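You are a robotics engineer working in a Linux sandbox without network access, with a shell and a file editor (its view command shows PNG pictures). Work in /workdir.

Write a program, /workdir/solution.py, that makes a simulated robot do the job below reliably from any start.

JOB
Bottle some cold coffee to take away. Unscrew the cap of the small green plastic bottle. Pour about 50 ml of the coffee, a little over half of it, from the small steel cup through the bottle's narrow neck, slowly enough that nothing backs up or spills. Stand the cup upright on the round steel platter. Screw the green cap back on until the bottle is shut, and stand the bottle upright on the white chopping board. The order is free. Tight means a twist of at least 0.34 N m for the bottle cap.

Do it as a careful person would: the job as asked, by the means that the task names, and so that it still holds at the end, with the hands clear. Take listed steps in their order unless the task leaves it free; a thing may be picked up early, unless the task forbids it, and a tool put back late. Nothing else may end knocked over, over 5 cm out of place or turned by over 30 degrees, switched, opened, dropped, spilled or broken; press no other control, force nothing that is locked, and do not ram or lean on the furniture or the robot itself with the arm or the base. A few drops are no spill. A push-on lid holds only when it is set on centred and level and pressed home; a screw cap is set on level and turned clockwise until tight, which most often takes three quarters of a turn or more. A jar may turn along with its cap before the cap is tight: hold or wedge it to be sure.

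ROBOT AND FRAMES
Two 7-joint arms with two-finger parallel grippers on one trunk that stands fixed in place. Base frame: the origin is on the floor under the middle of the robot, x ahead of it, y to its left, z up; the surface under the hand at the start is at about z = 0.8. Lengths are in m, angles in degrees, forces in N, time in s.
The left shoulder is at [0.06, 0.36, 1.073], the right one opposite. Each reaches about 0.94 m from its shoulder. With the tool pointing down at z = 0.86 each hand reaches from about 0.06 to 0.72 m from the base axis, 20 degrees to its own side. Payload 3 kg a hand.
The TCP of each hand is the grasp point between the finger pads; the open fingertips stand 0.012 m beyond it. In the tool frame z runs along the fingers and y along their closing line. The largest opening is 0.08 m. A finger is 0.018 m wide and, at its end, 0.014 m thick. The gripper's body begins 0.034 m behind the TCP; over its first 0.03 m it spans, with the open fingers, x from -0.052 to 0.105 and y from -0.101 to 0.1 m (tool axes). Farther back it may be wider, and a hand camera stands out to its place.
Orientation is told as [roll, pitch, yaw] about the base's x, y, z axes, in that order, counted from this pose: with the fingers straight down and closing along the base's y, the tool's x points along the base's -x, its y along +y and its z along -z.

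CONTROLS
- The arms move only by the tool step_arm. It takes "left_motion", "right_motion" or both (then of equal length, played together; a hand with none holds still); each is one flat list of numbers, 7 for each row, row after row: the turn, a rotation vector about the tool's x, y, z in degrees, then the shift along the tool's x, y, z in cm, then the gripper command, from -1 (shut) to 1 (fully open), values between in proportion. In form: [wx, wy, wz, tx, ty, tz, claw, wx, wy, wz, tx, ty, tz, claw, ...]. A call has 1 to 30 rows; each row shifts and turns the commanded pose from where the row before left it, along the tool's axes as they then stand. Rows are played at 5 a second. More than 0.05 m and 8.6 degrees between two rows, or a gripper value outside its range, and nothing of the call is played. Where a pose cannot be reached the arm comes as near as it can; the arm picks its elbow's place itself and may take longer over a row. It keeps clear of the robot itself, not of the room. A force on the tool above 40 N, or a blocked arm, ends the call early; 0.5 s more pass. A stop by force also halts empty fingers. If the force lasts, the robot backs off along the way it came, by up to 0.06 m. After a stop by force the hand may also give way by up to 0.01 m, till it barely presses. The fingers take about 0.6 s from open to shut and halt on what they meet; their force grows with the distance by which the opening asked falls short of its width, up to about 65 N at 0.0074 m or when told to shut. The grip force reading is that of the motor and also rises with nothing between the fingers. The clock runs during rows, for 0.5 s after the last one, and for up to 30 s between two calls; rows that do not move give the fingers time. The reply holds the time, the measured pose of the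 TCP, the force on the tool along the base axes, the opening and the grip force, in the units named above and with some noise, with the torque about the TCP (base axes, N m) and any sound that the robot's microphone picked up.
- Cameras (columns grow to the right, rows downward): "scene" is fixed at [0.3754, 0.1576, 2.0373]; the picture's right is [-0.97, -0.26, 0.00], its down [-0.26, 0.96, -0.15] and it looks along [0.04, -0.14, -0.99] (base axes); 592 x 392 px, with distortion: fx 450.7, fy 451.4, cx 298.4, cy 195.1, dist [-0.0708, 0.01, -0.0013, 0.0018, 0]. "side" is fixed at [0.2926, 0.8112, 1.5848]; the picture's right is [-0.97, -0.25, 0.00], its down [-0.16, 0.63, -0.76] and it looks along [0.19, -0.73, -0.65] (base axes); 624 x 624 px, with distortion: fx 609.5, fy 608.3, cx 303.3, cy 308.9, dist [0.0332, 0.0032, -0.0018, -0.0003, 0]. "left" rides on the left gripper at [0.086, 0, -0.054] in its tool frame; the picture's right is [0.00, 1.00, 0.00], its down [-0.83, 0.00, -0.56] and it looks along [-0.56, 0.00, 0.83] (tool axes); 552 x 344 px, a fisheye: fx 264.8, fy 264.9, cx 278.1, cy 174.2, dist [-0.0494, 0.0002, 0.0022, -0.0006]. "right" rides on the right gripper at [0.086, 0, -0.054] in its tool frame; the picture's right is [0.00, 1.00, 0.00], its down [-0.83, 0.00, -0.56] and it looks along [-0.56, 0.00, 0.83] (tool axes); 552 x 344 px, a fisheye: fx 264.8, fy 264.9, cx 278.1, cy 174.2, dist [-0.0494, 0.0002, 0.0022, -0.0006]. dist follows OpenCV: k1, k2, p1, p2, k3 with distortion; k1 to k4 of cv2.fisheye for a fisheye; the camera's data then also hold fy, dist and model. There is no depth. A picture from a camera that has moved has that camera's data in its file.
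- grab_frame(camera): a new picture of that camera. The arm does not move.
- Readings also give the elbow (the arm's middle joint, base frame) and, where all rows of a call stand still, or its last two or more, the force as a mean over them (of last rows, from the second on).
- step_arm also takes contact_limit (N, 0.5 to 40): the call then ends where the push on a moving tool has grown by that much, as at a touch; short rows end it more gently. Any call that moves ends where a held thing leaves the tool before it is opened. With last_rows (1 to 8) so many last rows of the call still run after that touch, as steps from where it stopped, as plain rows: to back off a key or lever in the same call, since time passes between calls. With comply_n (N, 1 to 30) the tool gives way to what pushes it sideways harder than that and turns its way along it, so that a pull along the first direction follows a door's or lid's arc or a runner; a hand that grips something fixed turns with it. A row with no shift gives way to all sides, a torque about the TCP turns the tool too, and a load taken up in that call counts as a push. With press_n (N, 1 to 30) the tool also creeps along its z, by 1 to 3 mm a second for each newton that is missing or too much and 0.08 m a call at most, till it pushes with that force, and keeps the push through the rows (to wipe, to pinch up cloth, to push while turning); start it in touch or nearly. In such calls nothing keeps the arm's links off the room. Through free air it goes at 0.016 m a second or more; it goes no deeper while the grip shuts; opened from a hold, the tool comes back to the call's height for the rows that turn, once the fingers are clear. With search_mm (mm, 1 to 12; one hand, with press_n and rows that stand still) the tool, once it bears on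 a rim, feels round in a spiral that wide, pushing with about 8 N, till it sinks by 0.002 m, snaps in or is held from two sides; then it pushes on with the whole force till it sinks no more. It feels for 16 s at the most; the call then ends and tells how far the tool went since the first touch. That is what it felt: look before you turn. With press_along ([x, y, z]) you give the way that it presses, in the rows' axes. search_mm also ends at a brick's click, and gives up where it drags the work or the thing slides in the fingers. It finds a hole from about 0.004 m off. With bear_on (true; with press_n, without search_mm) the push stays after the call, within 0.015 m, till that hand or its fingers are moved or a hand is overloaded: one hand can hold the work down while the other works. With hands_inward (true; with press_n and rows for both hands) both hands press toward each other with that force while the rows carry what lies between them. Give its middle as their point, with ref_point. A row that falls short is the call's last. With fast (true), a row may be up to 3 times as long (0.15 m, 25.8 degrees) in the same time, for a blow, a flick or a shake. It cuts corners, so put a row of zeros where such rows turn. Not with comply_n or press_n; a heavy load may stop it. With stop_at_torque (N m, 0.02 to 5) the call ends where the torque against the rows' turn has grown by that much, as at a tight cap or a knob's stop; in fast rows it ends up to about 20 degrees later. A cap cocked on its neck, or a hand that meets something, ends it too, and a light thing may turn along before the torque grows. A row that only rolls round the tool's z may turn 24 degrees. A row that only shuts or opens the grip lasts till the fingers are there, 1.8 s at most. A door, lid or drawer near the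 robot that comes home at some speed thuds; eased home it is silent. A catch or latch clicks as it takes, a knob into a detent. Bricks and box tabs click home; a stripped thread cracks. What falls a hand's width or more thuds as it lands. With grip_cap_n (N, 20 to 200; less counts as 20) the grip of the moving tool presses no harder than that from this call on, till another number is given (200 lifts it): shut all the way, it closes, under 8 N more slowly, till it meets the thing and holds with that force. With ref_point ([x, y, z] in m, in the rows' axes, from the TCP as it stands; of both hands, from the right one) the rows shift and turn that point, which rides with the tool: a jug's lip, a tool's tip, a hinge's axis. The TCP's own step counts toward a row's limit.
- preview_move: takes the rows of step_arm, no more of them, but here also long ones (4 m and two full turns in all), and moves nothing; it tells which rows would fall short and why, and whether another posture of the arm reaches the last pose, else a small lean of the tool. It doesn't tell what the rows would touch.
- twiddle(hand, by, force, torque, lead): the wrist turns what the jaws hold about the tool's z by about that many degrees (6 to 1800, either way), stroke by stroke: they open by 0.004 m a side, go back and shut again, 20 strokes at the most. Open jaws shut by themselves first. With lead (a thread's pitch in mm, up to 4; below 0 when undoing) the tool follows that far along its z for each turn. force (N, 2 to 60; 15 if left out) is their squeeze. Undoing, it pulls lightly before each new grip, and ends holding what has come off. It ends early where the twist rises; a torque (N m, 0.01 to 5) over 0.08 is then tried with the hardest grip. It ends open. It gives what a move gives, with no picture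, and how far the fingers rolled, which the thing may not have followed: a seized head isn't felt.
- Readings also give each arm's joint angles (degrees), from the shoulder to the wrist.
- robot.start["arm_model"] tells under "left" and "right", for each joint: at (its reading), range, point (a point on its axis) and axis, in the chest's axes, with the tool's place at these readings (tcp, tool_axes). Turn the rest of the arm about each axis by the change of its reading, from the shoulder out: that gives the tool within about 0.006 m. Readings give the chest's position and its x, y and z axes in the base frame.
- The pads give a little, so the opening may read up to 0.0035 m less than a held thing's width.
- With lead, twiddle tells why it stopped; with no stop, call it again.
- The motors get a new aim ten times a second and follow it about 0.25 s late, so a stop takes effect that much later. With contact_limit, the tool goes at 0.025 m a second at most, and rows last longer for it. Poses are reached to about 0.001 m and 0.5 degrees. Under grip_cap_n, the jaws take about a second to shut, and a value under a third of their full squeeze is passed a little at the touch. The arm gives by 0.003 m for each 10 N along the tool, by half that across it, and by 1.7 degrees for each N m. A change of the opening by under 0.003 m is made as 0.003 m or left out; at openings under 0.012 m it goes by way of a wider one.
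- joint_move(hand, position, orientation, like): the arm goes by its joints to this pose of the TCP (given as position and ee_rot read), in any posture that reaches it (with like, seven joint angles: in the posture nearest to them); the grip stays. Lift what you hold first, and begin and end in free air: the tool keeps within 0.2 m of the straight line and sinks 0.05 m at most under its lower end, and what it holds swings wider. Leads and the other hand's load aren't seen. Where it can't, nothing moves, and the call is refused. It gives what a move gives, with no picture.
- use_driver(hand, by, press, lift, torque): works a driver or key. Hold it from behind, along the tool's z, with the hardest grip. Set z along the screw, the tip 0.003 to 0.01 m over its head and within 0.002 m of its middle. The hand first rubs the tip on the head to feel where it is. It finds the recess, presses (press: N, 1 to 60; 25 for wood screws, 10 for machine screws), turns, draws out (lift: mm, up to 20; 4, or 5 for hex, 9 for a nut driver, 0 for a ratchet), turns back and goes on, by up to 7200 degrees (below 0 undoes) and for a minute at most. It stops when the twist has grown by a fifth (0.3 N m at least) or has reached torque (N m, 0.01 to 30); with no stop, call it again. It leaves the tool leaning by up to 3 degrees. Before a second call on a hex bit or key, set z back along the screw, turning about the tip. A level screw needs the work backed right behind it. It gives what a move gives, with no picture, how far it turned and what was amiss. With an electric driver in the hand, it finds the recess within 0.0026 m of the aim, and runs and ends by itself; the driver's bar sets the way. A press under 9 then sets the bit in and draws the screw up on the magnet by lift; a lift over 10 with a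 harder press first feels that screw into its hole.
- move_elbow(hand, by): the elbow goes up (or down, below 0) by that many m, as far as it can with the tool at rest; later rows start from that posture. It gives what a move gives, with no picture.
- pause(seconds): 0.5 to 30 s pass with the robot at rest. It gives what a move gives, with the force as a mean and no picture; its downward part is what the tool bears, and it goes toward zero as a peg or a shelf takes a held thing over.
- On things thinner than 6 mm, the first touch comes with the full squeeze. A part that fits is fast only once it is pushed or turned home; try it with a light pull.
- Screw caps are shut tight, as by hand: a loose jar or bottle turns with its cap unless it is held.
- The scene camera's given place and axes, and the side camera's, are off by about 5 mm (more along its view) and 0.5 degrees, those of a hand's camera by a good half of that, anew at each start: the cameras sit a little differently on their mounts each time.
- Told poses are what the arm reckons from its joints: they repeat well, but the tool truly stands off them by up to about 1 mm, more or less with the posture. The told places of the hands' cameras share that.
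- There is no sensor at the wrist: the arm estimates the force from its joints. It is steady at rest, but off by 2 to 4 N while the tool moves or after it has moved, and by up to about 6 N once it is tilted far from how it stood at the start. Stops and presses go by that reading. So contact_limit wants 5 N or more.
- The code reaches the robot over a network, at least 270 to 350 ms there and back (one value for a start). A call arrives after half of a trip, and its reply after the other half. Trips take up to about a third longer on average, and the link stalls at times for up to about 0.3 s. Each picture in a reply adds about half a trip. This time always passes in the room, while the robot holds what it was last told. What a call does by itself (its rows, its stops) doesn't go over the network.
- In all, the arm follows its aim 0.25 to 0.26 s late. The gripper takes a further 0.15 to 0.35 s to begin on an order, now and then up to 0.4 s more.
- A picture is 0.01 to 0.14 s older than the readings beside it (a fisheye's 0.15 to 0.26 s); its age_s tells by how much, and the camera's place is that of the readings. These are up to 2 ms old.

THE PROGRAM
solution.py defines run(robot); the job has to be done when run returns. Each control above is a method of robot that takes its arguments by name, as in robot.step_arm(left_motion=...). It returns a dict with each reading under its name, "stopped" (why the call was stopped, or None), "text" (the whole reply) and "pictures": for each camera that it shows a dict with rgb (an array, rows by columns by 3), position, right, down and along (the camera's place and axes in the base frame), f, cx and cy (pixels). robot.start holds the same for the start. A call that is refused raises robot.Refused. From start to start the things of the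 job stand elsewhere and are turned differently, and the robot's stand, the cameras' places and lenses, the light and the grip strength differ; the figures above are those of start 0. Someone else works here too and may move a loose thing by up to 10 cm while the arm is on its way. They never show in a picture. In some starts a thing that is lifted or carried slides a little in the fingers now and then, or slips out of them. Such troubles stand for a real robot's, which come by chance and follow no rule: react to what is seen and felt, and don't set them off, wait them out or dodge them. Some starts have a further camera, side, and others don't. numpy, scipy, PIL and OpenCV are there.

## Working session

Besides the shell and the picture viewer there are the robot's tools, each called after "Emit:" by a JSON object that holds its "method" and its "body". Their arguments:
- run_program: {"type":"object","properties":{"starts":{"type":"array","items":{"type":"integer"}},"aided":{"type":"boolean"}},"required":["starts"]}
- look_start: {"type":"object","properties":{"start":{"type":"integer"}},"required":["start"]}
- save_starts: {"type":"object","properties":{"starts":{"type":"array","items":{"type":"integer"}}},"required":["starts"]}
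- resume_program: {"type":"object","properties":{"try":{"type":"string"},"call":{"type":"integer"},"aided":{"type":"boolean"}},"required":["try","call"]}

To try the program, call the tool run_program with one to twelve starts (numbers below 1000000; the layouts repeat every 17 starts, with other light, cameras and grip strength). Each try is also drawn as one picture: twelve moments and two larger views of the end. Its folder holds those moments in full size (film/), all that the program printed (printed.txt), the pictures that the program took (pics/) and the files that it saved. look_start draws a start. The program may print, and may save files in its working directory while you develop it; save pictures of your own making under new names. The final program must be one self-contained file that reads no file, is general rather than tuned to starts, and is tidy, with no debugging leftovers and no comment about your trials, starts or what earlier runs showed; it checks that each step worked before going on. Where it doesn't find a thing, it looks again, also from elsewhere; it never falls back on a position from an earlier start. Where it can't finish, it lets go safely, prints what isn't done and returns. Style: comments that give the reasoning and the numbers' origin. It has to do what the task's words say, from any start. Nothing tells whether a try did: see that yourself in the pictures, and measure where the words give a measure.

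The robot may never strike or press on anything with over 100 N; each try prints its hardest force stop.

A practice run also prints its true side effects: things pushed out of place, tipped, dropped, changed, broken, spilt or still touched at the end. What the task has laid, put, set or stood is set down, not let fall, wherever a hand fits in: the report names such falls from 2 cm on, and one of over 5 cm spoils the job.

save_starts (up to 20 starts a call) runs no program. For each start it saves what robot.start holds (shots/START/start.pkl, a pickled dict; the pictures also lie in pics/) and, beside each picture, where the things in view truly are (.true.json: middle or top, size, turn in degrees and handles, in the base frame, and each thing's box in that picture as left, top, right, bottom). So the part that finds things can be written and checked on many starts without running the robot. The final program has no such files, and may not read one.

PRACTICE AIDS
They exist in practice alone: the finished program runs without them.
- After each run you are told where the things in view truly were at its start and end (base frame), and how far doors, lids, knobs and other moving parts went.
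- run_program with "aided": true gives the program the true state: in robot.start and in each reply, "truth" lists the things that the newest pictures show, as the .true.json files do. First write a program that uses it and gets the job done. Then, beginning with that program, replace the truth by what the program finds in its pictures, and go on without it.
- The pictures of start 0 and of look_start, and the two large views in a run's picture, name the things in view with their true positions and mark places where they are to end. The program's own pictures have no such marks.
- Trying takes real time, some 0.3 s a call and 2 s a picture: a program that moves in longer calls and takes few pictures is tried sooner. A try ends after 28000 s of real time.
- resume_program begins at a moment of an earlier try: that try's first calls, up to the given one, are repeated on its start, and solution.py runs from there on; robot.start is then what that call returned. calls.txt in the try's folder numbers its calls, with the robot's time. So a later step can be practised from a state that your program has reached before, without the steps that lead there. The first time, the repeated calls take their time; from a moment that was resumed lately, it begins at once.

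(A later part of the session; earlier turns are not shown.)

```bash
cd /workdir && ls && ls dev src && cat src/a_base.py
```

```text
dev
pics
runs
shots
solution.py
src
start0
tr.py
dev:
e1.py
e2.py
e3.py
e4.py
e5.py
e6.py
fing.py
g2.py
g3.py
geo.py
he.py
k1.py
kin.py
lib0.py
mont.py
pv.py
t.py
v0.py

src:
a_base.py
b_cup.py
import cv2
import numpy as np
from scipy import ndimage, optimize
from scipy.spatial.transform import Rotation

# ---------------------------------------------------------------- shapes (m)
# The counter's height and the hand's measures are those of the robot's
# description. The things' shapes are measured in close hand-camera pictures.
COUNTER = 0.8
# Round things are given as (radius, height) from the foot up.
BODY = [(0, 0), (0.025, 0), (0.028, 0.008), (0.0325, 0.05), (0.031, 0.095),
        (0.021, 0.118), (0.0107, 0.127)]
BOTTLE_RADIUS = 0.0325
NECK_RADIUS, BORE_RADIUS = 0.0107, 0.0093
NECK_FOOT, MOUTH = 0.127, 0.143
CAP_RADIUS, CAP_HEIGHT, CAP_SEAT = 0.0145, 0.0165, 0.130
CAP = [(0, 0), (CAP_RADIUS, 0), (CAP_RADIUS, CAP_HEIGHT - 0.001),
       (CAP_RADIUS - 0.001, CAP_HEIGHT), (0, CAP_HEIGHT)]
OPEN_BOTTLE = BODY + [(NECK_RADIUS, MOUTH), (0, MOUTH)]
SHUT_BOTTLE = BODY + [(NECK_RADIUS, CAP_SEAT)] + [(r, CAP_SEAT + z) for r, z in CAP[1:]]
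CUP_HEIGHT, CUP_RADIUS, CUP_RIM = 0.075, 0.029, 0.0281   # CUP_RIM: the bead's crest
CUP_BORE, CUP_TAPER, CUP_DEPTH = 0.0272, 0.04, 0.073     # inside: top radius, slope, depth

UP = np.array([0.0, 0.0, 1.0])
FINGERS_DOWN = np.diag([-1.0, 1.0, -1.0])
CAMERA_PLACE = np.array([0.086, 0.0, -0.054])
CAMERA_AXES = np.array([[0, 1, 0], [-0.827, 0, -0.562], [-0.562, 0, 0.827]]).T


# ------------------------------------------------------------------ geometry
def unit(v):
    return v / (np.linalg.norm(v, axis=-1, keepdims=True) + 1e-12)


def turn(vector):
    """The rotation matrix of a rotation vector in degrees."""
    return cv2.Rodrigues(np.radians(np.asarray(vector, float)))[0]


def turn_vector(matrix):
    return Rotation.from_matrix(matrix).as_rotvec(degrees=True)


def level(heading):
    """Level unit vectors at these headings (degrees from x toward y)."""
    h = np.radians(heading)
    return np.stack([np.cos(h), np.sin(h), 0 * h], -1)


def heading_of(v):
    return np.degrees(np.arctan2(v[1], v[0]))


def apart(a, b):
    """The distance of two places as seen from above."""
    return np.linalg.norm(np.asarray(a)[..., :2] - np.asarray(b)[..., :2], axis=-1)


def at_height(place, z):
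    return np.array([place[0], place[1], z])


def sideways(heading, dip):
    """Tool axes: fingers toward heading and dip degrees down, camera on top."""
    ahead, d = level(heading), np.radians(dip)
    z = np.cos(d) * ahead - np.sin(d) * UP
    x = np.sin(d) * ahead + np.cos(d) * UP
    return np.column_stack([x, np.cross(z, x), z])


def downward(yaw, pitch=0.0):
    """Tool axes: fingers down, the camera looking toward the heading yaw."""
    return turn([0, 0, yaw]) @ turn([0, pitch, 0]) @ FINGERS_DOWN


# ------------------------------------------------------------------ pictures
def sample(image, uv):
    return ndimage.map_coordinates(image, [uv[..., 1], uv[..., 0]], order=1, mode="nearest")


class View:
    """A hand camera's fisheye picture with the pose that it was taken from."""

    def __init__(self, picture, tool_place, tool_axes, gap, mount):
        rgb = picture["rgb"].astype(np.float32)
        self.rgb = cv2.GaussianBlur(rgb, (0, 0), 0.7)
        self.grey = self.rgb.mean(2)
        # These weights make grey, bread and cheese all read near nought.
        self.green = self.rgb @ np.float32([-0.7, 1.0, -0.3])
        self.focal = np.array([picture["f"], picture["fy"]])
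        self.centre = np.array([picture["cx"], picture["cy"]])
        self.lens = np.r_[np.asarray(picture["dist"])[::-1], 1.0]
        self.tool_place, self.tool_axes, self.gap = tool_place, tool_axes, gap
        self.place = tool_place + tool_axes @ mount
        self.axes = tool_axes @ CAMERA_AXES

    def project(self, points):
        q = (points - self.place) @ self.axes
        angle = np.arctan2(np.hypot(q[..., 0], q[..., 1]), q[..., 2])
        radius = angle * np.polyval(self.lens, np.minimum(angle, 1.6) ** 2)
        return unit(q[..., :2]) * radius[..., None] * self.focal + self.centre

    def rays(self, uv):
        m = (np.asarray(uv, float) - self.centre) / self.focal
        radius = angle = np.linalg.norm(m, axis=-1, keepdims=True)
        for _ in range(8):
            angle = radius / np.polyval(self.lens, angle ** 2)
        return np.concatenate([unit(m) * np.sin(angle), np.cos(angle)], -1) @ self.axes.T

    def on_plane(self, uv, z):
        rays = self.rays(uv)
        return self.place + rays * (z - self.place[2]) / np.minimum(rays[..., 2:], -1e-3)

    def from_tool(self, points):
        return self.tool_place + np.asarray(points) @ self.tool_axes.T

    def within(self, uv):
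        """Which pixels lie in the picture and in the lens's lit circle."""
        rows, columns = self.grey.shape
        return ((uv[..., 0] > 1) & (uv[..., 0] < columns - 2) & (uv[..., 1] > 1)
                & (uv[..., 1] < rows - 2)
                & (np.linalg.norm(uv - self.centre, axis=-1) < 0.485 * columns))

    def normals(self, points, along, outward):
        """The pixels of points on an edge, and the edge's outward normals there."""
        uv = self.project(points)
        t = self.project(points + 1e-4 * along) - uv
        n = unit(np.stack([-t[..., 1], t[..., 0]], -1))
        side = (n * (self.project(points + 1e-4 * outward) - uv)).sum(-1, keepdims=True)
        return uv, np.where(side < 0, -n, n)


def falling(image, half=0.8):
    """Edge response: by how much the image falls along the normal."""
    return lambda uv, n: sample(image, uv - half * n) - sample(image, uv + half * n)


def ridge(image, half):
    """Line response: by how much the image stands above both its sides."""
    return lambda uv, n: sample(image, uv) - np.maximum(sample(image, uv - half * n),
                                                        sample(image, uv + half * n))


def snap(view, points, along, outward, response, reach, least):
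    """Seek the edge within reach pixels of each model point.

    Returns the edge pixels, their normals and which of them are clear."""
    uv, n = view.normals(points, along, outward)
    offsets = np.arange(-reach, reach + 0.01, 0.25)
    r = response(uv[:, None] + offsets[:, None] * n[:, None], n[:, None])
    peak, best = r.max(1), offsets[r.argmax(1)]
    weight = (np.maximum(r - 0.7 * peak[:, None], 1e-9)
              * (abs(offsets - best[:, None]) < 1.6))
    found = uv + n * (weight @ offsets / weight.sum(1))[:, None]
    return found, n, (peak > least) & (abs(best) < reach - 0.1) & view.within(found)


def fit_edges(edges, guess, spread, reaches):
    """Fit a model's numbers to the edges in pictures, coarse to fine.

    edges(x, reach) yields (view, points as a function of x, snap's result).
    spread is how far each number may plausibly be from its guess. Returns the
    numbers and, for each edge, the share of it that was seen where it belongs."""
    guess, spread = np.asarray(guess, float), np.asarray(spread, float)
    x = guess

    def misses(y, seen):
        return [((view.project(points(y)) - uv) * n).sum(1) * clear
                for view, points, (uv, n, clear) in seen]

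    for reach in reaches:
        seen = list(edges(x, reach))
        for _ in range(3):
            # Cauchy weights; neighbouring points share their errors, hence 0.5.
            weight = 0.5 / np.sqrt(1 + (np.concatenate(misses(x, seen)) / (0.3 * reach)) ** 2)
            x = guess + spread * optimize.least_squares(
                lambda u: np.r_[weight * np.concatenate(misses(guess + spread * u, seen)), 0.4 * u],
                (x - guess) / spread, method="lm", max_nfev=40).x
    return x, [float(np.mean(found[2] & (abs(m) < 1.2))) if len(m) else 0.0
               for m, (_, _, found) in zip(misses(x, seen), seen)]


def outline(profile, eye):
    """Points, tangents and normals on a round thing's outline as seen from eye,
    in the thing's own axes: lines along its walls and arcs on its creases."""
    profile = np.asarray(profile, float)
    sides = np.diff(profile, axis=0)
    faces = unit(sides[:, ::-1] * [1, -1])
    reach, bearing = np.hypot(eye[0], eye[1]) + 1e-9, heading_of(eye)
    parts = []
    for start, side, (n_r, n_z) in zip(profile, sides, faces):
        if abs(n_r) < 1e-3:
            continue
        cosine = (start[0] + n_z / n_r * (start[1] - eye[2])) / reach
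        if abs(cosine) < 1:
            count = int(np.linalg.norm(side) / 0.002) + 1
            r, z = (start + np.outer((np.arange(count) + 0.5) / count, side)).T
            for out in level(bearing + np.degrees(np.arccos(cosine)) * np.array([-1, 1])):
                parts.append([np.outer(r, out) + np.outer(z, UP),
                              np.tile(unit(side[0] * out + side[1] * UP), (count, 1)),
                              np.tile(n_r * out + n_z * UP, (count, 1))])
    for (r, z), below, above in zip(profile[1:-1], faces, faces[1:]):
        if below[0] * above[1] <= below[1] * above[0]:
            continue
        out = level(np.arange(0, 360, np.degrees(0.002 / r)))
        ring = r * out + z * UP
        a, b = below[0] * out + below[1] * UP, above[0] * out + above[1] * UP
        rim = (a * (eye - ring)).sum(1) * (b * (eye - ring)).sum(1) < 0
        parts.append([ring[rim], np.cross(UP, out)[rim], unit(a + b)[rim]])
    return [np.vstack(part) for part in zip(*parts)]


def find_mount(view):
    """Where the camera truly sits on the hand, from the open fingers in its picture.

    Each black pad meets its pale finger in two straight edges that no background
    can spoil. The camera's small turn is left in: it counts for nothing at the
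    fingers, where it matters most. Returns None if the edges don't show."""
    points, along, inward = [], [], []
    z, x = np.linspace(-0.004, 0.009, 14), np.linspace(-0.007, 0.006, 14)
    for side in (-1, 1):
        points += [np.c_[0 * z + 0.009, side * (view.gap / 2 + 0.00928 - 0.044 * z), z],
                   np.c_[x, 0 * x + side * (view.gap / 2 + 0.00828), 0 * x - 0.00612]]
        along += [[0, 0, 1]] * 14 + [[1, 0, 0]] * 14
        inward += [[0, -side, 0]] * 28
    axes = view.tool_axes
    points, along, inward = view.from_tool(np.vstack(points)), along @ axes.T, inward @ axes.T
    # The mount is off by about 3 mm; search over three times that.
    shifts = np.mgrid[-14:15, -14:15, -14:15].reshape(3, -1).T * 0.00075
    n = view.normals(points[::2], along[::2], inward[::2])[1]
    contrast = falling(np.log(view.grey + 20), 1.5)(
        view.project(points[::2] - (shifts @ axes.T)[:, None]), n)

    def placed(shift):
        return points - axes @ shift

    def edges(shift, reach):
        yield view, placed, snap(view, placed(shift), along, inward, falling(view.grey), reach, 4)

    shift, (share,) = fit_edges(edges, shifts[np.minimum(contrast, 0.6).mean(1).argmax()],
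                                [0.003] * 3, (3, 3))
    return axes.T @ (view.place - view.tool_place) + shift if share > 0.8 else None


def fit_bottle(views, profile, foot, reaches=(12, 6, 3, 3)):
    """The foot of an upright green thing from its outline, and the share seen of it."""
    def edges(x, reach):
        for view in views:
            points, along, outward = outline(profile, view.place - x)
            yield view, points.__add__, snap(view, points + x, along, outward,
                                             falling(view.green), reach, 5)

    foot, shares = fit_edges(edges, foot, [0.01, 0.01, 0.0005], reaches)
    return foot, float(np.mean(shares))
```

```bash
cd /workdir && cat src/b_cup.py && cat dev/lib0.py
```

```text
RING = level(np.arange(0.0, 360.0, 4.0))


class Cup:
    """The cup by its rim's middle and its axes (z up its axis), and the height of
    the coffee's level surface above that middle."""

    def __init__(self, rim, axes, surface):
        self.rim, self.axes, self.surface = rim, axes, surface
        self.axis = axes[:, 2]
        self.out = RING @ axes.T

    @property
    def tilt(self):
        return np.degrees(np.arccos(min(self.axis[2], 1.0)))

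    def bead(self):
        return self.rim + CUP_RIM * self.out

    def shore(self):
        """The line in which the coffee meets the wall."""
        rise = self.out[:, 2:]
        depth = (CUP_BORE * rise - self.surface) / (CUP_TAPER * rise + self.axis[2])
        return self.rim + (CUP_BORE - CUP_TAPER * depth) * self.out - depth * self.axis

    def shore_seen(self, eye):
        """Which points of the shore lie on the wall and show through the opening,
        and there the shore's tangents and the way toward the coffee."""
        shore = self.shore()
        depth = (self.rim - shore) @ self.axis
        sight = eye - shore
        through = shore + sight * (depth / (sight @ self.axis))[:, None] - self.rim
        seen = ((depth > 0.002) & (depth < CUP_DEPTH - 0.004)
                & (np.linalg.norm(through, axis=1) < CUP_BORE - 0.001))
        along = unit(np.roll(shore, -1, 0) - np.roll(shore, 1, 0))[seen]
        return seen, along, np.cross(UP, along)

    def volume(self):
        """The coffee in ml, summed over slices across the axis."""
        depth = (np.arange(300) + 0.5) * CUP_DEPTH / 300
        radius = CUP_BORE - CUP_TAPER * depth
        lean = max(np.hypot(self.axis[0], self.axis[1]), 0.01)
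        chord = np.clip((self.surface + depth * self.axis[2]) / (lean * radius), -1, 1)
        area = radius ** 2 * (np.arccos(-chord) + chord * np.sqrt(1 - chord ** 2))
        return 1e6 * CUP_DEPTH * area.mean()


def bead_response(view, rim):
    # The bead is 1.7 mm wide; its sides are sampled just clear of it.
    return ridge(view.grey, max(1.8, 0.0014 * view.focal[0] / np.linalg.norm(view.place - rim)))


def fit_cup(view, pose, guess, spread):
    """Fit the rim, then the coffee's shore too. pose(x) gives the rim's middle and
    the axes. Returns the cup, x and the shares seen of the rim and of the shore."""
    def cup_of(x):
        return Cup(*pose(x[:-1]), x[-1])

    def rim_edge(x, reach):
        cup = cup_of(x)
        yield view, lambda y: cup_of(y).bead(), snap(
            view, cup.bead(), np.cross(cup.axis, cup.out), cup.out,
            bead_response(view, cup.rim), reach, 3)

    def both_edges(x, reach):
        yield from rim_edge(x, reach)
        cup = cup_of(x)
        seen, along, inward = cup.shore_seen(view.place)
        yield view, lambda y: cup_of(y).shore()[seen], snap(
            view, cup.shore()[seen], along, inward, falling(view.grey), reach, 5)

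    def shore_contrast(surface):
        cup = Cup(*pose(x[:-1]), surface)
        seen, along, inward = cup.shore_seen(view.place)
        if seen.sum() < 12:
            return 0.0
        return darkening(*view.normals(cup.shore()[seen], along, inward)).mean()

    darkening = falling(np.log(view.grey + 20), 1.5)
    spread = np.r_[spread, 0.003]
    x, _ = fit_edges(rim_edge, np.r_[guess, 0.0], spread, (8, 4, 3))
    x[-1] = max(np.arange(-0.068, -0.004, 0.0005), key=shore_contrast)
    x, shares = fit_edges(both_edges, x, spread, (3, 3))
    return cup_of(x), x[:-1], shares

import pickle
import cv2
import numpy as np
from scipy.spatial.transform import Rotation

DOWN = np.diag([-1.0, 1.0, -1.0])
UP = np.array([0.0, 0.0, 1.0])

def rot(axis, deg):
    a = np.asarray(axis, float); t = np.radians(deg)
    K = np.array([[0, -a[2], a[1]], [a[2], 0, -a[0]], [-a[1], a[0], 0]])
    return np.eye(3) + np.sin(t) * K + (1 - np.cos(t)) * K @ K

def side(heading, dip):
    h, d = np.radians(heading), np.radians(dip)
    z = np.array([np.cos(h) * np.cos(d), np.sin(h) * np.cos(d), -np.sin(d)])
    x = np.array([np.cos(h) * np.sin(d), np.sin(h) * np.sin(d), np.cos(d)])
    return np.column_stack([x, np.cross(z, x), z])

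def top(yaw, pitch=0.0):
    return rot(UP, yaw) @ rot([0, 1, 0], pitch) @ DOWN

def rotvec(R):
    return Rotation.from_matrix(R).as_rotvec(degrees=True)

class Arm:
    def __init__(s, bot, hand, start):
        s.bot, s.hand = bot, hand
        m = start['arm_model'][hand]; C = np.array(start['chest axes']).T; c = np.array(start['chest position'])
        s.at = np.array(m['at']); s.lo, s.hi = np.array(m['range']).T
        s.pt = np.array(m['point']) @ C.T + c; s.ax = np.array(m['axis']) @ C.T
        s.ax /= np.linalg.norm(s.ax, axis=1)[:, None]
        s.tcp0 = C @ np.array(m['tcp']) + c; s.R0 = C @ np.array(m['tool_axes']).T
        s.claw = 1.0 if start[hand + '_gripper_force'] < 3 else -1.0
    def get(s, k): return s.bot.last[s.hand + '_' + k]
    @property
    def p(s): return np.array(s.get('position'))
    @property
    def R(s): return Rotation.from_euler('xyz', s.get('ee_rot'), degrees=True).as_matrix() @ DOWN
    @property
    def q(s): return np.array(s.get('joint angles'))
    def fk(s, q):
        R = np.eye(3); t = np.zeros(3); P = []; A = []
        for i in range(7):
            P.append(R @ s.pt[i] + t); A.append(R @ s.ax[i])
            Ri = rot(s.ax[i], q[i] - s.at[i]); t = t + R @ (s.pt[i] - Ri @ s.pt[i]); R = R @ Ri
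        return R @ s.tcp0 + t, R @ s.R0, np.array(P), np.array(A)
    def ik(s, p, R, q, n=40, k=0.3):
        q = np.array(q, float); mid = (s.lo + s.hi) / 2; half = (s.hi - s.lo) / 2
        for it in range(n):
            p0, R0, P, A = s.fk(q)
            e = np.r_[p - p0, 0.3 * np.radians(rotvec(R @ R0.T))]
            J = np.vstack([np.cross(A, p0 - P).T, 0.3 * A.T])
            Ji = J.T @ np.linalg.inv(J @ J.T + 1e-4 * np.eye(6))
            u = (q - mid) / half
            g = -k * u ** 7 if it < n - 5 else 0 * u
            dq = Ji @ e + (np.eye(7) - Ji @ J) @ g
            dq *= min(1, 0.3 / max(abs(dq).max(), 1e-9))
            q = np.clip(q + np.degrees(dq), s.lo, s.hi)
        return q, np.linalg.norm(e), min((q - s.lo).min(), (s.hi - q).min())
    def rows(s, p, R, step=0.04, turn=7.0, n=None):
        p0, R0 = s.p, s.R
        w = rotvec(R0.T @ R)
        if n is None:
            n = int(np.ceil(max(np.linalg.norm(p - p0) / step, np.linalg.norm(w) / turn, 1)))
        out = []
        for i in range(n):
            Ri = R0 @ Rotation.from_rotvec(w * i / n, degrees=True).as_matrix()
            out.append([*(w / n), *(100 * Ri.T @ (p - p0) / n), s.claw])
        return out
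    def path_rows(s, poses):
        p0, R0 = s.p, s.R; out = []
        for p, R in poses:
            out.append([*rotvec(R0.T @ R), *(100 * R0.T @ (p - p0)), s.claw]); p0, R0 = p, R
        return out
    def play(s, rows, **kw):
        for i in range(0, len(rows), 30):
            r = s.bot.call('step_arm', **{s.hand + '_motion': [float(x) for row in rows[i:i + 30] for x in row]}, **kw)
            if r['stopped']: break
        return r
    def go(s, p, R=None, step=0.04, turn=7.0, **kw):
        R = s.R if R is None else R
        r = s.play(s.rows(np.asarray(p, float), R, step, turn), **kw)
        print('   err', s.hand, ((s.p - p) * 1000).round(1), rotvec(s.R @ R.T).round(1), 'q', s.q.round().astype(int))
        return r
    def jmove(s, p, R, like=None):
        kw = {} if like is None else dict(like=[float(x) for x in like])
        r = s.bot.call('joint_move', hand=s.hand, position=[float(x) for x in p],
                       orientation=[float(x) for x in Rotation.from_matrix(R @ DOWN).as_euler('xyz', degrees=True)], **kw)
        print('   err', s.hand, ((s.p - p) * 1000).round(1), rotvec(s.R @ R.T).round(1), 'q', s.q.round().astype(int))
        return r
    def grip(s, claw, force=None):
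        s.claw = claw
        return s.play([[0, 0, 0, 0, 0, 0, claw]], **({} if force is None else dict(grip_cap_n=force)))

class Bot:
    def __init__(s, robot):
        s.robot = robot; s.last = dict(robot.start); s.n = 0; s.truth = {}; s.verbose = 0
        s.note(robot.start)
        s.L = Arm(s, 'left', robot.start); s.R = Arm(s, 'right', robot.start)
    def note(s, r):
        t = r.get('truth')
        if t:
            for x in (t['things'] if isinstance(t, dict) else t): s.truth[x['name']] = x
    def call(s, name, **kw):
        r = getattr(s.robot, name)(**kw); s.n += 1
        s.last.update(r); s.note(r)
        extra = [l for l in r['text'].split('\n') if not l.startswith(('left_', 'right_', 'chest', 't:', 'taken', 'stopped')) and 'joints allow' not in l]
        if name != 'grab_frame':
            h = kw.get('hand') or ('left' if 'left_motion' in kw else 'right')
            print(s.n, name, h, {k: v for k, v in kw.items() if k not in ('left_motion', 'right_motion', 'hand', 'position', 'orientation', 'like')} or '', 't', r.get('t'), r['stopped'] or '', extra or '',
                  *[r.get(h + '_' + k) for k in ('position', 'force', 'wrist_torque', 'finger_gap', 'gripper_force')])
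        elif extra: print(extra)
        return r
    def look(s, cam, tag=None):
        pic = s.call('grab_frame', camera=cam)['pictures'][cam]
        if tag:
            pickle.dump(dict(pic=pic, last={k: v for k, v in s.last.items() if k != 'pictures'}, truth=dict(s.truth)), open(f'{tag}.pkl', 'wb'))
        return pic
```

```bash
cd /workdir && for f in dev/e3.py dev/e4.py dev/e5.py dev/e6.py dev/t.py dev/pv.py dev/mont.py; do echo "#### $f"; cat $f; done
```

```text
#### dev/e3.py

def run(robot):
    b = Bot(robot); L, R = b.L, b.R
    M = {'left': np.array([0.0864, 0.0001, -0.0581]), 'right': np.array([0.0865, 0.0034, -0.0537])}
    B = np.array([0.5228, -0.0148, 0.943]); h = -100; d = level(h); A = sideways(0, 15).T
    lip = np.array([0.0271, 0, -0.0026]) + A @ [CUP_RIM, 0, 0]
    def see(tag):
        v = View(b.look('left', tag), L.p, L.R, 0.055, M['left'])
        c, x, s = fit_cup(v, lambda x: (v.from_tool(x[:3]), v.tool_axes @ A @ turn([x[3], x[4], 0])), [0.027, 0, -0.0025, 0, 0], [.003, .0005, .003, .2, .2])
        print(tag, round(c.tilt, 1), round(c.volume(), 1), ((c.bead()[0] - B) * 1000).round(1))
    def pose(t, a, c):
        Rt = side(h, 15 + t); w = np.radians(t + 2.3)
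        hh = (c + (NECK_RADIUS - a) * np.cos(w)) / np.sin(w)
        return B - a * d + [0, 0, hh] - Rt @ lip, Rt
    a, c, rate, t0, t1 = PARAMS
    L.go(*pose(t0, a, c), step=0.003, turn=1.5); b.call('pause', seconds=0.5); see('start')
    ts = np.arange(t0, t1 + 1e-6, rate / 5)[1:]
    for i in range(0, len(ts), 30):
        L.play(L.path_rows([pose(t, a, c) for t in ts[i:i + 30]])); see(f'p{i}')
    L.play(L.path_rows([pose(t, a, c) for t in np.linspace(t1, t0, 9)[1:]])); see('back')
    L.go(B - 0.06 * d + [0, 0, 0.04] - side(h, 15) @ lip, side(h, 15), step=0.01, turn=4); see('end'); b.look('right', 'rend')
    L.go(L.p - 0.07 * d + [0, 0, -0.03], step=0.012); b.look('left', 'far')
#### dev/e4.py

def run(robot):
    b = Bot(robot); L, R = b.L, b.R
    M = {'left': np.array([0.0864, 0.0001, -0.0581]), 'right': np.array([0.0865, 0.0034, -0.0537])}
    B = np.array([0.5228, -0.0148, 0.943]); h = -100; d = level(h); A = sideways(0, 15).T
    lip = np.array([0.0271, 0, -0.0026]) + A @ [CUP_RIM, 0, 0]
    def see(tag):
        v = View(b.look('left', tag), L.p, L.R, 0.055, M['left'])
        c, x, s = fit_cup(v, lambda x: (v.from_tool(x[:3]), v.tool_axes @ A @ turn([x[3], x[4], 0])), [0.027, 0, -0.0025, 0, 0], [.003, .0005, .003, .2, .2])
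        print(tag, round(c.tilt, 1), round(c.volume(), 1), ((c.bead()[0] - B) * 1000).round(1))
    def pose(t, a, c):
        Rt = side(h, 15 + t); w = np.radians(t + 2.3)
        hh = (c + (NECK_RADIUS - a) * np.cos(w)) / np.sin(w)
        return B - a * d + [0, 0, hh] - Rt @ lip, Rt
    P = np.array([0.49, 0.11, 0.95])
    def free(t): return P - side(h, 15 + t) @ lip, side(h, 15 + t)
    L.go(*free(30), step=0.012)
    R.go(P + 0.07 * level(-130) + [0, 0, 0.03], top(50, -60), step=0.03)
    L.go(*free(45), turn=2); see('start')
    for t in (53, 59, 65, 71):
        L.play(L.path_rows([free(x) for x in np.linspace(t - (8 if t == 53 else 6), t, 4)[1:]])); b.look('right', f'r{t}a'); b.look('right', f'r{t}b')
    L.play(L.path_rows([free(x) for x in np.linspace(71, 0, 18)[1:]])); see('end')
#### dev/e5.py

def run(robot):
    b = Bot(robot); L, R = b.L, b.R
    M = {'left': np.array([0.0864, 0.0001, -0.0581]), 'right': np.array([0.0865, 0.0034, -0.0537])}
    B = np.array([0.5228, -0.0148, 0.943]); h = -100; d = level(h); A = sideways(0, 15).T
    lip = np.array([0.0271, 0, -0.0026]) + A @ [CUP_RIM, 0, 0]
    def see(tag):
        v = View(b.look('left', tag), L.p, L.R, 0.055, M['left'])
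        c, x, s = fit_cup(v, lambda x: (v.from_tool(x[:3]), v.tool_axes @ A @ turn([x[3], x[4], 0])), [0.027, 0, -0.0025, 0, 0], [.003, .0005, .003, .2, .2])
        print(tag, round(c.tilt, 1), round(c.volume(), 1), ((c.bead()[0] - B) * 1000).round(1))
    def pose(t, a, c):
        Rt = side(h, 15 + t); w = np.radians(t + 2.3)
        hh = (c + (NECK_RADIUS - a) * np.cos(w)) / np.sin(w)
        return B - a * d + [0, 0, hh] - Rt @ lip, Rt
    P = np.array([0.49, 0.11, 0.95])
    def free(t): return P - side(h, 15 + t) @ lip, side(h, 15 + t)
    L.go(*free(40), turn=4)
    R.go(R.p + [-0.1, -0.05, 0.05], step=0.03)
    R.go(B + [-0.10, -0.06, 0.05], top(25, -45), step=0.03)
    p, Rt = pose(40, 0, 0.02); L.go(p - 0.03 * d, Rt, step=0.012)
    L.go(*pose(45, 0, 0.004), step=0.006); see('start')
#### dev/e6.py

def run(robot):
    b = Bot(robot); L, R = b.L, b.R
    M = {'left': np.array([0.0864, 0.0001, -0.0581]), 'right': np.array([0.0865, 0.0034, -0.0537])}
    B = np.array([0.5228, -0.0148, 0.943]); h = -100; d = level(h); A = sideways(0, 15).T
    lip = np.array([0.0271, 0, -0.0026]) + A @ [CUP_RIM, 0, 0]
    def see(tag):
        v = View(b.look('left', tag), L.p, L.R, 0.055, M['left'])
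        c, x, s = fit_cup(v, lambda x: (v.from_tool(x[:3]), v.tool_axes @ A @ turn([x[3], x[4], 0])), [0.027, 0, -0.0025, 0, 0], [.003, .0005, .003, .2, .2])
        print(tag, round(c.tilt, 1), round(c.volume(), 1), ((c.bead()[0] - B) * 1000).round(1))
    def pose(t, a, c):
        Rt = side(h, 15 + t); w = np.radians(t + 2.3)
        hh = (c + (NECK_RADIUS - a) * np.cos(w)) / np.sin(w)
        return B - a * d + [0, 0, hh] - Rt @ lip, Rt
    a, c, ts = PARAMS
    L.go(*pose(ts[0], a, c), step=0.003, turn=1.5)
    L.play(L.path_rows([pose(t, a, c) for t in ts[1:]])); see('back')
    L.go(B - 0.06 * d + [0, 0, 0.04] - side(h, 15) @ lip, side(h, 15), step=0.012, turn=6); see('end'); b.look('right', 'rend')
#### dev/t.py
import sys,glob,os,pickle,time
sys.path.insert(0,'/workdir')
exec(''.join(open(f).read() for f in sorted(glob.glob('/workdir/src/[a-z]_*.py'))))
from PIL import Image,ImageDraw
np.set_printoptions(precision=4,suppress=True,linewidth=200)
def load(f,mounts=None,hand=None):
    d=pickle.load(open(f,'rb'))
    if 'pictures' in d: pic=d['pictures'][hand]; last=d
    else:
        pic,last=d['pic'],d['last']
        hand=min(('left','right'),key=lambda h:abs(np.linalg.norm(np.array(last[h+'_position'])-pic['position'])-0.1015))
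    m=d.get('mount') if mounts is None else mounts[hand]
    v=View(pic,np.array(last[hand+'_position']),Rotation.from_euler('xyz',last[hand+'_ee_rot'],degrees=True).as_matrix()@FINGERS_DOWN,last[hand+'_finger_gap'],CAMERA_PLACE if m is None else m)
    v.hand=hand; v.truth=d.get('truth'); v.name=os.path.basename(f)[:-4]; v.raw=pic['rgb']; v.last=last
    return v
def over(v,sets,box=None,k=3,label=''):
    box=box or (0,0,552,344)
    im=Image.fromarray(v.raw).crop(box).resize((int((box[2]-box[0])*k),int((box[3]-box[1])*k)),Image.BICUBIC); d=ImageDraw.Draw(im)
    for P,c in sets:
        for u in (v.project(np.asarray(P))+0.5-box[:2])*k: d.rectangle((u[0]-.5,u[1]-.5,u[0]+.5,u[1]+.5),fill=c)
    d.text((2,2),v.name+' '+label,fill='yellow'); return im
def sheet(ims,cols,out='/tmp/m.png'):
    w=max(i.width for i in ims);h=max(i.height for i in ims)
    W=Image.new('RGB',(cols*w,((len(ims)+cols-1)//cols)*h))
    for i,im in enumerate(ims): W.paste(im,((i%cols)*w,(i//cols)*h))
    W.save(out)
#### dev/pv.py
import pickle,sys
from PIL import Image,ImageDraw
W=Image.new('RGB',(1600,400))
for i,t in enumerate(sys.argv[1:]):
    im=Image.fromarray(pickle.load(open(f'{t}.pkl','rb'))['pic']['rgb'])
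    a=(im.crop((170,10,400,240)).rotate(180) if t[0]=='r' else im.crop((198,20,358,180)) if t=='far' else im.crop((208,50,348,190))).resize((400,400),Image.BICUBIC)
    ImageDraw.Draw(a).text((3,3),str(t),fill=(255,255,0)); W.paste(a,(i*400,0))
W.save('/tmp/m.png')
#### dev/mont.py
import sys,pickle
from PIL import Image,ImageDraw
def mont(files,out='/tmp/m.png',cols=3,scale=1.0):
    ims=[]
    for f in files:
        im=Image.fromarray(pickle.load(open(f,'rb'))['pic']['rgb']) if f.endswith('pkl') else Image.open(f).convert('RGB')
        im.thumbnail((int(552*scale),int(344*scale))); ImageDraw.Draw(im).text((2,2),'/'.join(f.split('/')[-3:])[-34:],fill=(255,255,0)); ims.append(im)
    w,h=int(552*scale),int(344*scale)
    W=Image.new('RGB',(cols*w,((len(ims)+cols-1)//cols)*h))
    for i,im in enumerate(ims): W.paste(im,((i%cols)*w,(i//cols)*h))
    W.save(out)
if __name__=='__main__':
    a=sys.argv[1:];cols=3;sc=1.0
    if a[0].startswith('-'): cols=int(a[0][1:]); sc=min(1,3/cols); a=a[1:]
    mont(a,cols=cols,scale=sc)
```

```bash
cd /workdir && ls runs runs/007_start0 && tail -8 runs/007_start0/calls.txt | cut -c1-200; cat dev/e1.py dev/e2.py
```

```text
runs:
002_start0
003_start0
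004_start0
005_start0
006_start0
007_start0

runs/007_start0:
calls.txt
film
film.png
pics
printed.txt
solution.py
start.pkl
72 118.8 s step_arm
73 119.2 s grab_frame
74 121.2 s step_arm
75 123.1 s step_arm
76 125.0 s step_arm
77 127.9 s step_arm
78 130.2 s step_arm
79 130.5 s grab_frame

def run(robot):
    b = Bot(robot); L, R = b.L, b.R
    b.verbose = 3
    L.go([0.42, 0.36, 1.2], top(0, 20))
    b.look('left', 'surveyL')
    R.go([0.42, -0.2, 1.2], top(0, 20))
    b.look('right', 'surveyR')
    B = np.array(b.truth['lime juice bottle']['centre']); C = np.array(b.truth['steel cup']['centre'])
    az = np.degrees(np.arctan2(B[1] - 0.36, B[0] - 0.06)); h = az + 50
    Rs = side(h, 6); g = np.array([B[0], B[1], 0.853]) - 0.004 * Rs[:, 2]
    pre = g - 0.09 * Rs[:, 2]
    q, e, m = L.ik(pre + [0, 0, 0.17], Rs, [30, 15, 10, 140, -110, 60, -15]); print(q, e, m)
    L.jmove(pre + [0, 0, 0.17], Rs, q)
    b.look('left', 'b_high')
    L.go(pre + [0, 0, 0.06], Rs)
    b.look('left', 'b_mid')
    L.go(pre, Rs)
    b.look('left', 'b_pre')
    B = np.array(b.truth['lime juice bottle']['centre']); g = np.array([B[0], B[1], 0.853]) - 0.004 * Rs[:, 2]
    L.go(g, Rs, step=0.015)
    L.grip(-1, 40)
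    b.look('left', 'b_held')
    yaw = np.degrees(np.arctan2(B[1] + 0.36, B[0] - 0.06))
    R.go([B[0], B[1], 1.05], top(yaw))
    b.look('right', 'cap_105')
    R.go([B[0], B[1], 0.98], top(yaw))
    b.look('right', 'cap_098')
    K = np.array(b.truth['bottle cap']['centre']); print(b.truth['bottle cap'], b.truth['lime juice bottle'])
    R.go([K[0], K[1], 0.943], top(yaw), step=0.01)
    b.look('right', 'cap_094'); b.look('side', 'side1')
    R.grip(-1, 60)
    b.look('right', 'cap_held'); b.look('left', 'cap_heldL')
    b.verbose = 1
    for i in range(6):
        R.play([[0, 0, -5, 0, 0, -0.004, -1]] * 3)
        b.look('left'); print(b.truth['bottle cap'], b.truth['lime juice bottle'])
    b.verbose = 1
    b.call('twiddle', hand='right', by=-540, force=25, lead=-3)
    b.look('left', 'after_twiddleL'); print(b.truth['bottle cap'], b.truth['lime juice bottle'])
    b.look('right', 'after_twiddleR')
    R.claw = -1 if R.get('gripper_force') > 3 else 0
    R.go(R.p + [0, 0, 0.03], step=0.005, contact_limit=10)
    b.look('left', 'liftedL'); print(b.truth['bottle cap'], b.truth['lime juice bottle'])
    b.look('right', 'liftedR')

def run(robot):
    b = Bot(robot); L, R = b.L, b.R
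    B = np.array([0.523, -0.014, 0.943]); C = np.array([0.478, 0.149, 0.875])
    R.go(R.p + [0, -0.05, 0.08])
    R.play([[0, 0, 20, 0, 0, 0, -1]] * 11)
    R.go([0.42, -0.25, 1.1], top(20))
    L.grip(1)
    L.go(L.p - 0.08 * L.R[:, 2], step=0.02)
    L.go(L.p + [0, 0, 0.1]); b.look('left', 'open1')
    L.go(L.p + [0, 0, 0.12])
    h = -100; Rc = side(h, 15)
    g = C - [0, 0, 0.027] - 0.005 * Rc[:, 2]; pre = g - 0.07 * Rc[:, 2]
    q, e, m = L.ik(pre + [0, 0, 0.17], Rc, [10, 15, 0, 140, 90, 65, 20]); print(q, e, m)
    L.jmove(pre + [0, 0, 0.17], Rc, q); b.look('left', 'c_high')
    L.go(pre + [0, 0, 0.06], Rc); b.look('left', 'c_mid')
    L.go(pre, Rc); b.look('left', 'c_pre')
    print(b.truth['steel cup'], b.truth['lime juice bottle'])
    L.go(g, Rc, step=0.012); b.look('left', 'c_at')
    L.grip(-1, 40); b.look('left', 'c_held')
    R.go(B + [-0.11, -0.06, 0.05], top(25, -40)); b.look('right', 'r0')
    d = np.array([np.cos(np.radians(h)), np.sin(np.radians(h)), 0])
    lip = L.R.T @ (C + 0.028 * d - L.p); print('lip', lip)
    L.go(L.p + [0, 0, 0.11], Rc, step=0.012); b.look('left', 'c_lift')
    def pose(t, a, hh):
        Rt = side(h, 15 + t)
        return B - a * d + [0, 0, hh] - Rt @ lip, Rt
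    L.go(*pose(0, 0.05, 0.04), step=0.012); b.look('left', 'p00'); b.look('right', 'r00')
    L.go(*pose(30, 0.015, 0.025), step=0.005, turn=2); b.look('left', 'p30'); b.look('right', 'r30')
    for t in (35, 39, 42, 45, 48, 51, 54, 57, 60, 63, 66):
        hh = (0.004 + 0.006 * np.cos(np.radians(t))) / np.sin(np.radians(t))
        L.go(*pose(t, 0.005, hh), step=0.003, turn=0.4); b.look('right', f'r{t}'); b.look('left', f'p{t}')
        print(b.truth['steel cup'])
    L.go(*pose(40, 0.008, 0.016), step=0.01, turn=4); b.look('left', 'back40')
    L.go(*pose(0, 0.06, 0.04), step=0.01, turn=4); b.look('left', 'back0'); b.look('right', 'rend')
```

View /workdir/start0/pics/000_side.png

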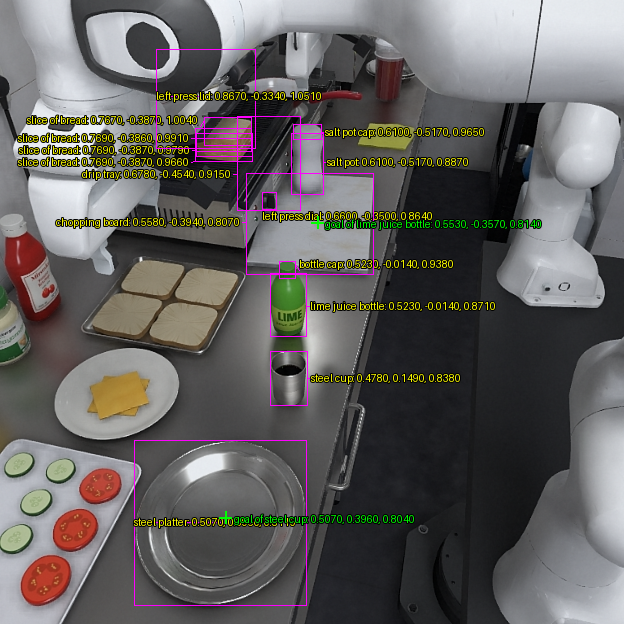

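```bash
cd /workdir && (cat dev/lib0.py src/a_base.py src/b_cup.py; echo "PARAMS=(0.0,0.003,list(np.linspace(48,72,25))+[69,64,58,52,46,40])"; cat dev/e6.py) > solution.py
```

```text
(no output)
```

Emit:
{"method": "resume_program", "body": {"try": "007_start0", "call": 78, "aided": true}}

```text
start 0: the program ran to its end; ended at 143 s after 6 calls; force stops 0; side effects: lime bottle/cap tipped; spilled 9 ml or g; lime bottle/cap is still touched; pick cup is still touched; something was spilt; picture: runs/008_start0/film.png
truly, at the start (base frame, m): lime juice bottle middle [0.523, -0.014, 0.871], turned -157.0 degrees; steel cup middle [0.478, 0.149, 0.838], turned -26.0 degrees; platter top [0.507, 0.396, 0.804], turned 95.0 degrees; white chopping board top [0.553, -0.357, 0.814], turned -173.0 degrees; slice of bread middle [0.767, -0.387, 1.004]; slice of bread middle [0.769, -0.386, 0.991]; slice of bread middle [0.769, -0.387, 0.979]; slice of bread middle [0.769, -0.387, 0.966]; salt pot cap middle [0.61, -0.517, 0.965], turned -173.0 degrees; bottle cap middle [0.523, -0.014, 0.938], turned -157.0 degrees; left press dial middle [0.66, -0.35, 0.864], turned to 0.0 degrees (shut 0.0, open 240.0); drip tray middle [0.678, -0.454, 0.915], turned 180.0 degrees; left press lid middle [0.867, -0.334, 1.051], turned to 17.5 degrees (shut 0.0, open 42.0); chopping board middle [0.558, -0.394, 0.807], turned -173.0 degrees; salt pot middle [0.61, -0.517, 0.887], turned -173.0 degrees; steel platter middle [0.507, 0.396, 0.811], turned 95.0 degrees
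truly, at the end (base frame, m): lime juice bottle middle [0.523, -0.015, 0.871], turned -157.0 degrees; steel cup middle [0.539, 0.072, 0.945], turned -26.0 degrees; platter top [0.507, 0.396, 0.804], turned 95.0 degrees; white chopping board top [0.553, -0.357, 0.814], turned -173.0 degrees; bottle cap middle [0.425, -0.073, 0.99], turned 7.0 degrees; slice of bread middle [0.711, 0.037, 0.81]; slice of bread middle [0.711, -0.079, 0.81]; right counter drawer middle [0.554, 0.147, 0.676], slid to 0.0 (shut 0.0, open 0.38); bread tray middle [0.77, -0.02, 0.807], turned 180.0 degrees; slice of cheese middle [0.75, 0.225, 0.811]; slice of cheese middle [0.75, 0.225, 0.808]; side plate middle [0.75, 0.225, 0.81], turned 180.0 degrees; slice of bread middle [0.827, 0.038, 0.81]; steel platter middle [0.507, 0.396, 0.811], turned 95.0 degrees; slice of bread middle [0.826, -0.079, 0.81]; slice of tomato middle [0.695, 0.39, 0.808], turned 180.0 degrees
truly, parts that move: left press dial turns from 0 (shut) to 240 (open) degrees: 0 at the start, 0 to 0 on the way, 0 at the end; left press lid turns from 0 (shut) to 42 (open) degrees: 17.5 at the start, 17.5 to 17.5 on the way, 17.5 at the end; right counter drawer slides from 0 (shut) to 380 (open) mm: 0 at the start, 0 to 0 on the way, 0 at the end
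1 step_arm left  t 131.4   [0.5305, 0.0268, 0.9624] [-0.9, 1.7, -2.4] [-0.04, -0.24, 0.25] 0.0549 37.7
   err left [0.4 0.5 0.4] [-0.3 -0.3  0.2] q [ 25  10   6 126  39  40  82]
2 step_arm left  t 138.3   [0.5295, 0.0262, 0.9597] [-2.8, 1.8, -0.9] [-0.12, -0.41, 0.4] 0.0547 36.3
back 40.1 31.4 [-0.6 -0.7 15.9]
4 step_arm left  t 141.3   [0.5393, 0.0776, 0.9565] [-4.9, 4.0, -0.9] [0.25, -0.54, 0.53] 0.0547 37.6
   err left [0.4 1.2 0.3] [-0.2 -0.3 -0.2] q [  8  19   4 126  82  76  36]
end 0.7 33.7 [10.4 60.3 40.4]
```

```bash
cd /workdir/runs/008_start0 && ls . film && python ../../dev/mont.py -2 back.pkl end.pkl rend.pkl ../007_start0/start.pkl
```

```text
.:
back.pkl
calls.txt
end.pkl
film
film.png
pics
printed.txt
rend.pkl
solution.py

film:
00_119s.png
01_119s.png
02_128s.png
03_128s.png
04_128s.png
05_128s.png
06_138s.png
07_138s.png
08_138s.png
09_138s.png
10_143s.png
11_143s.png
```

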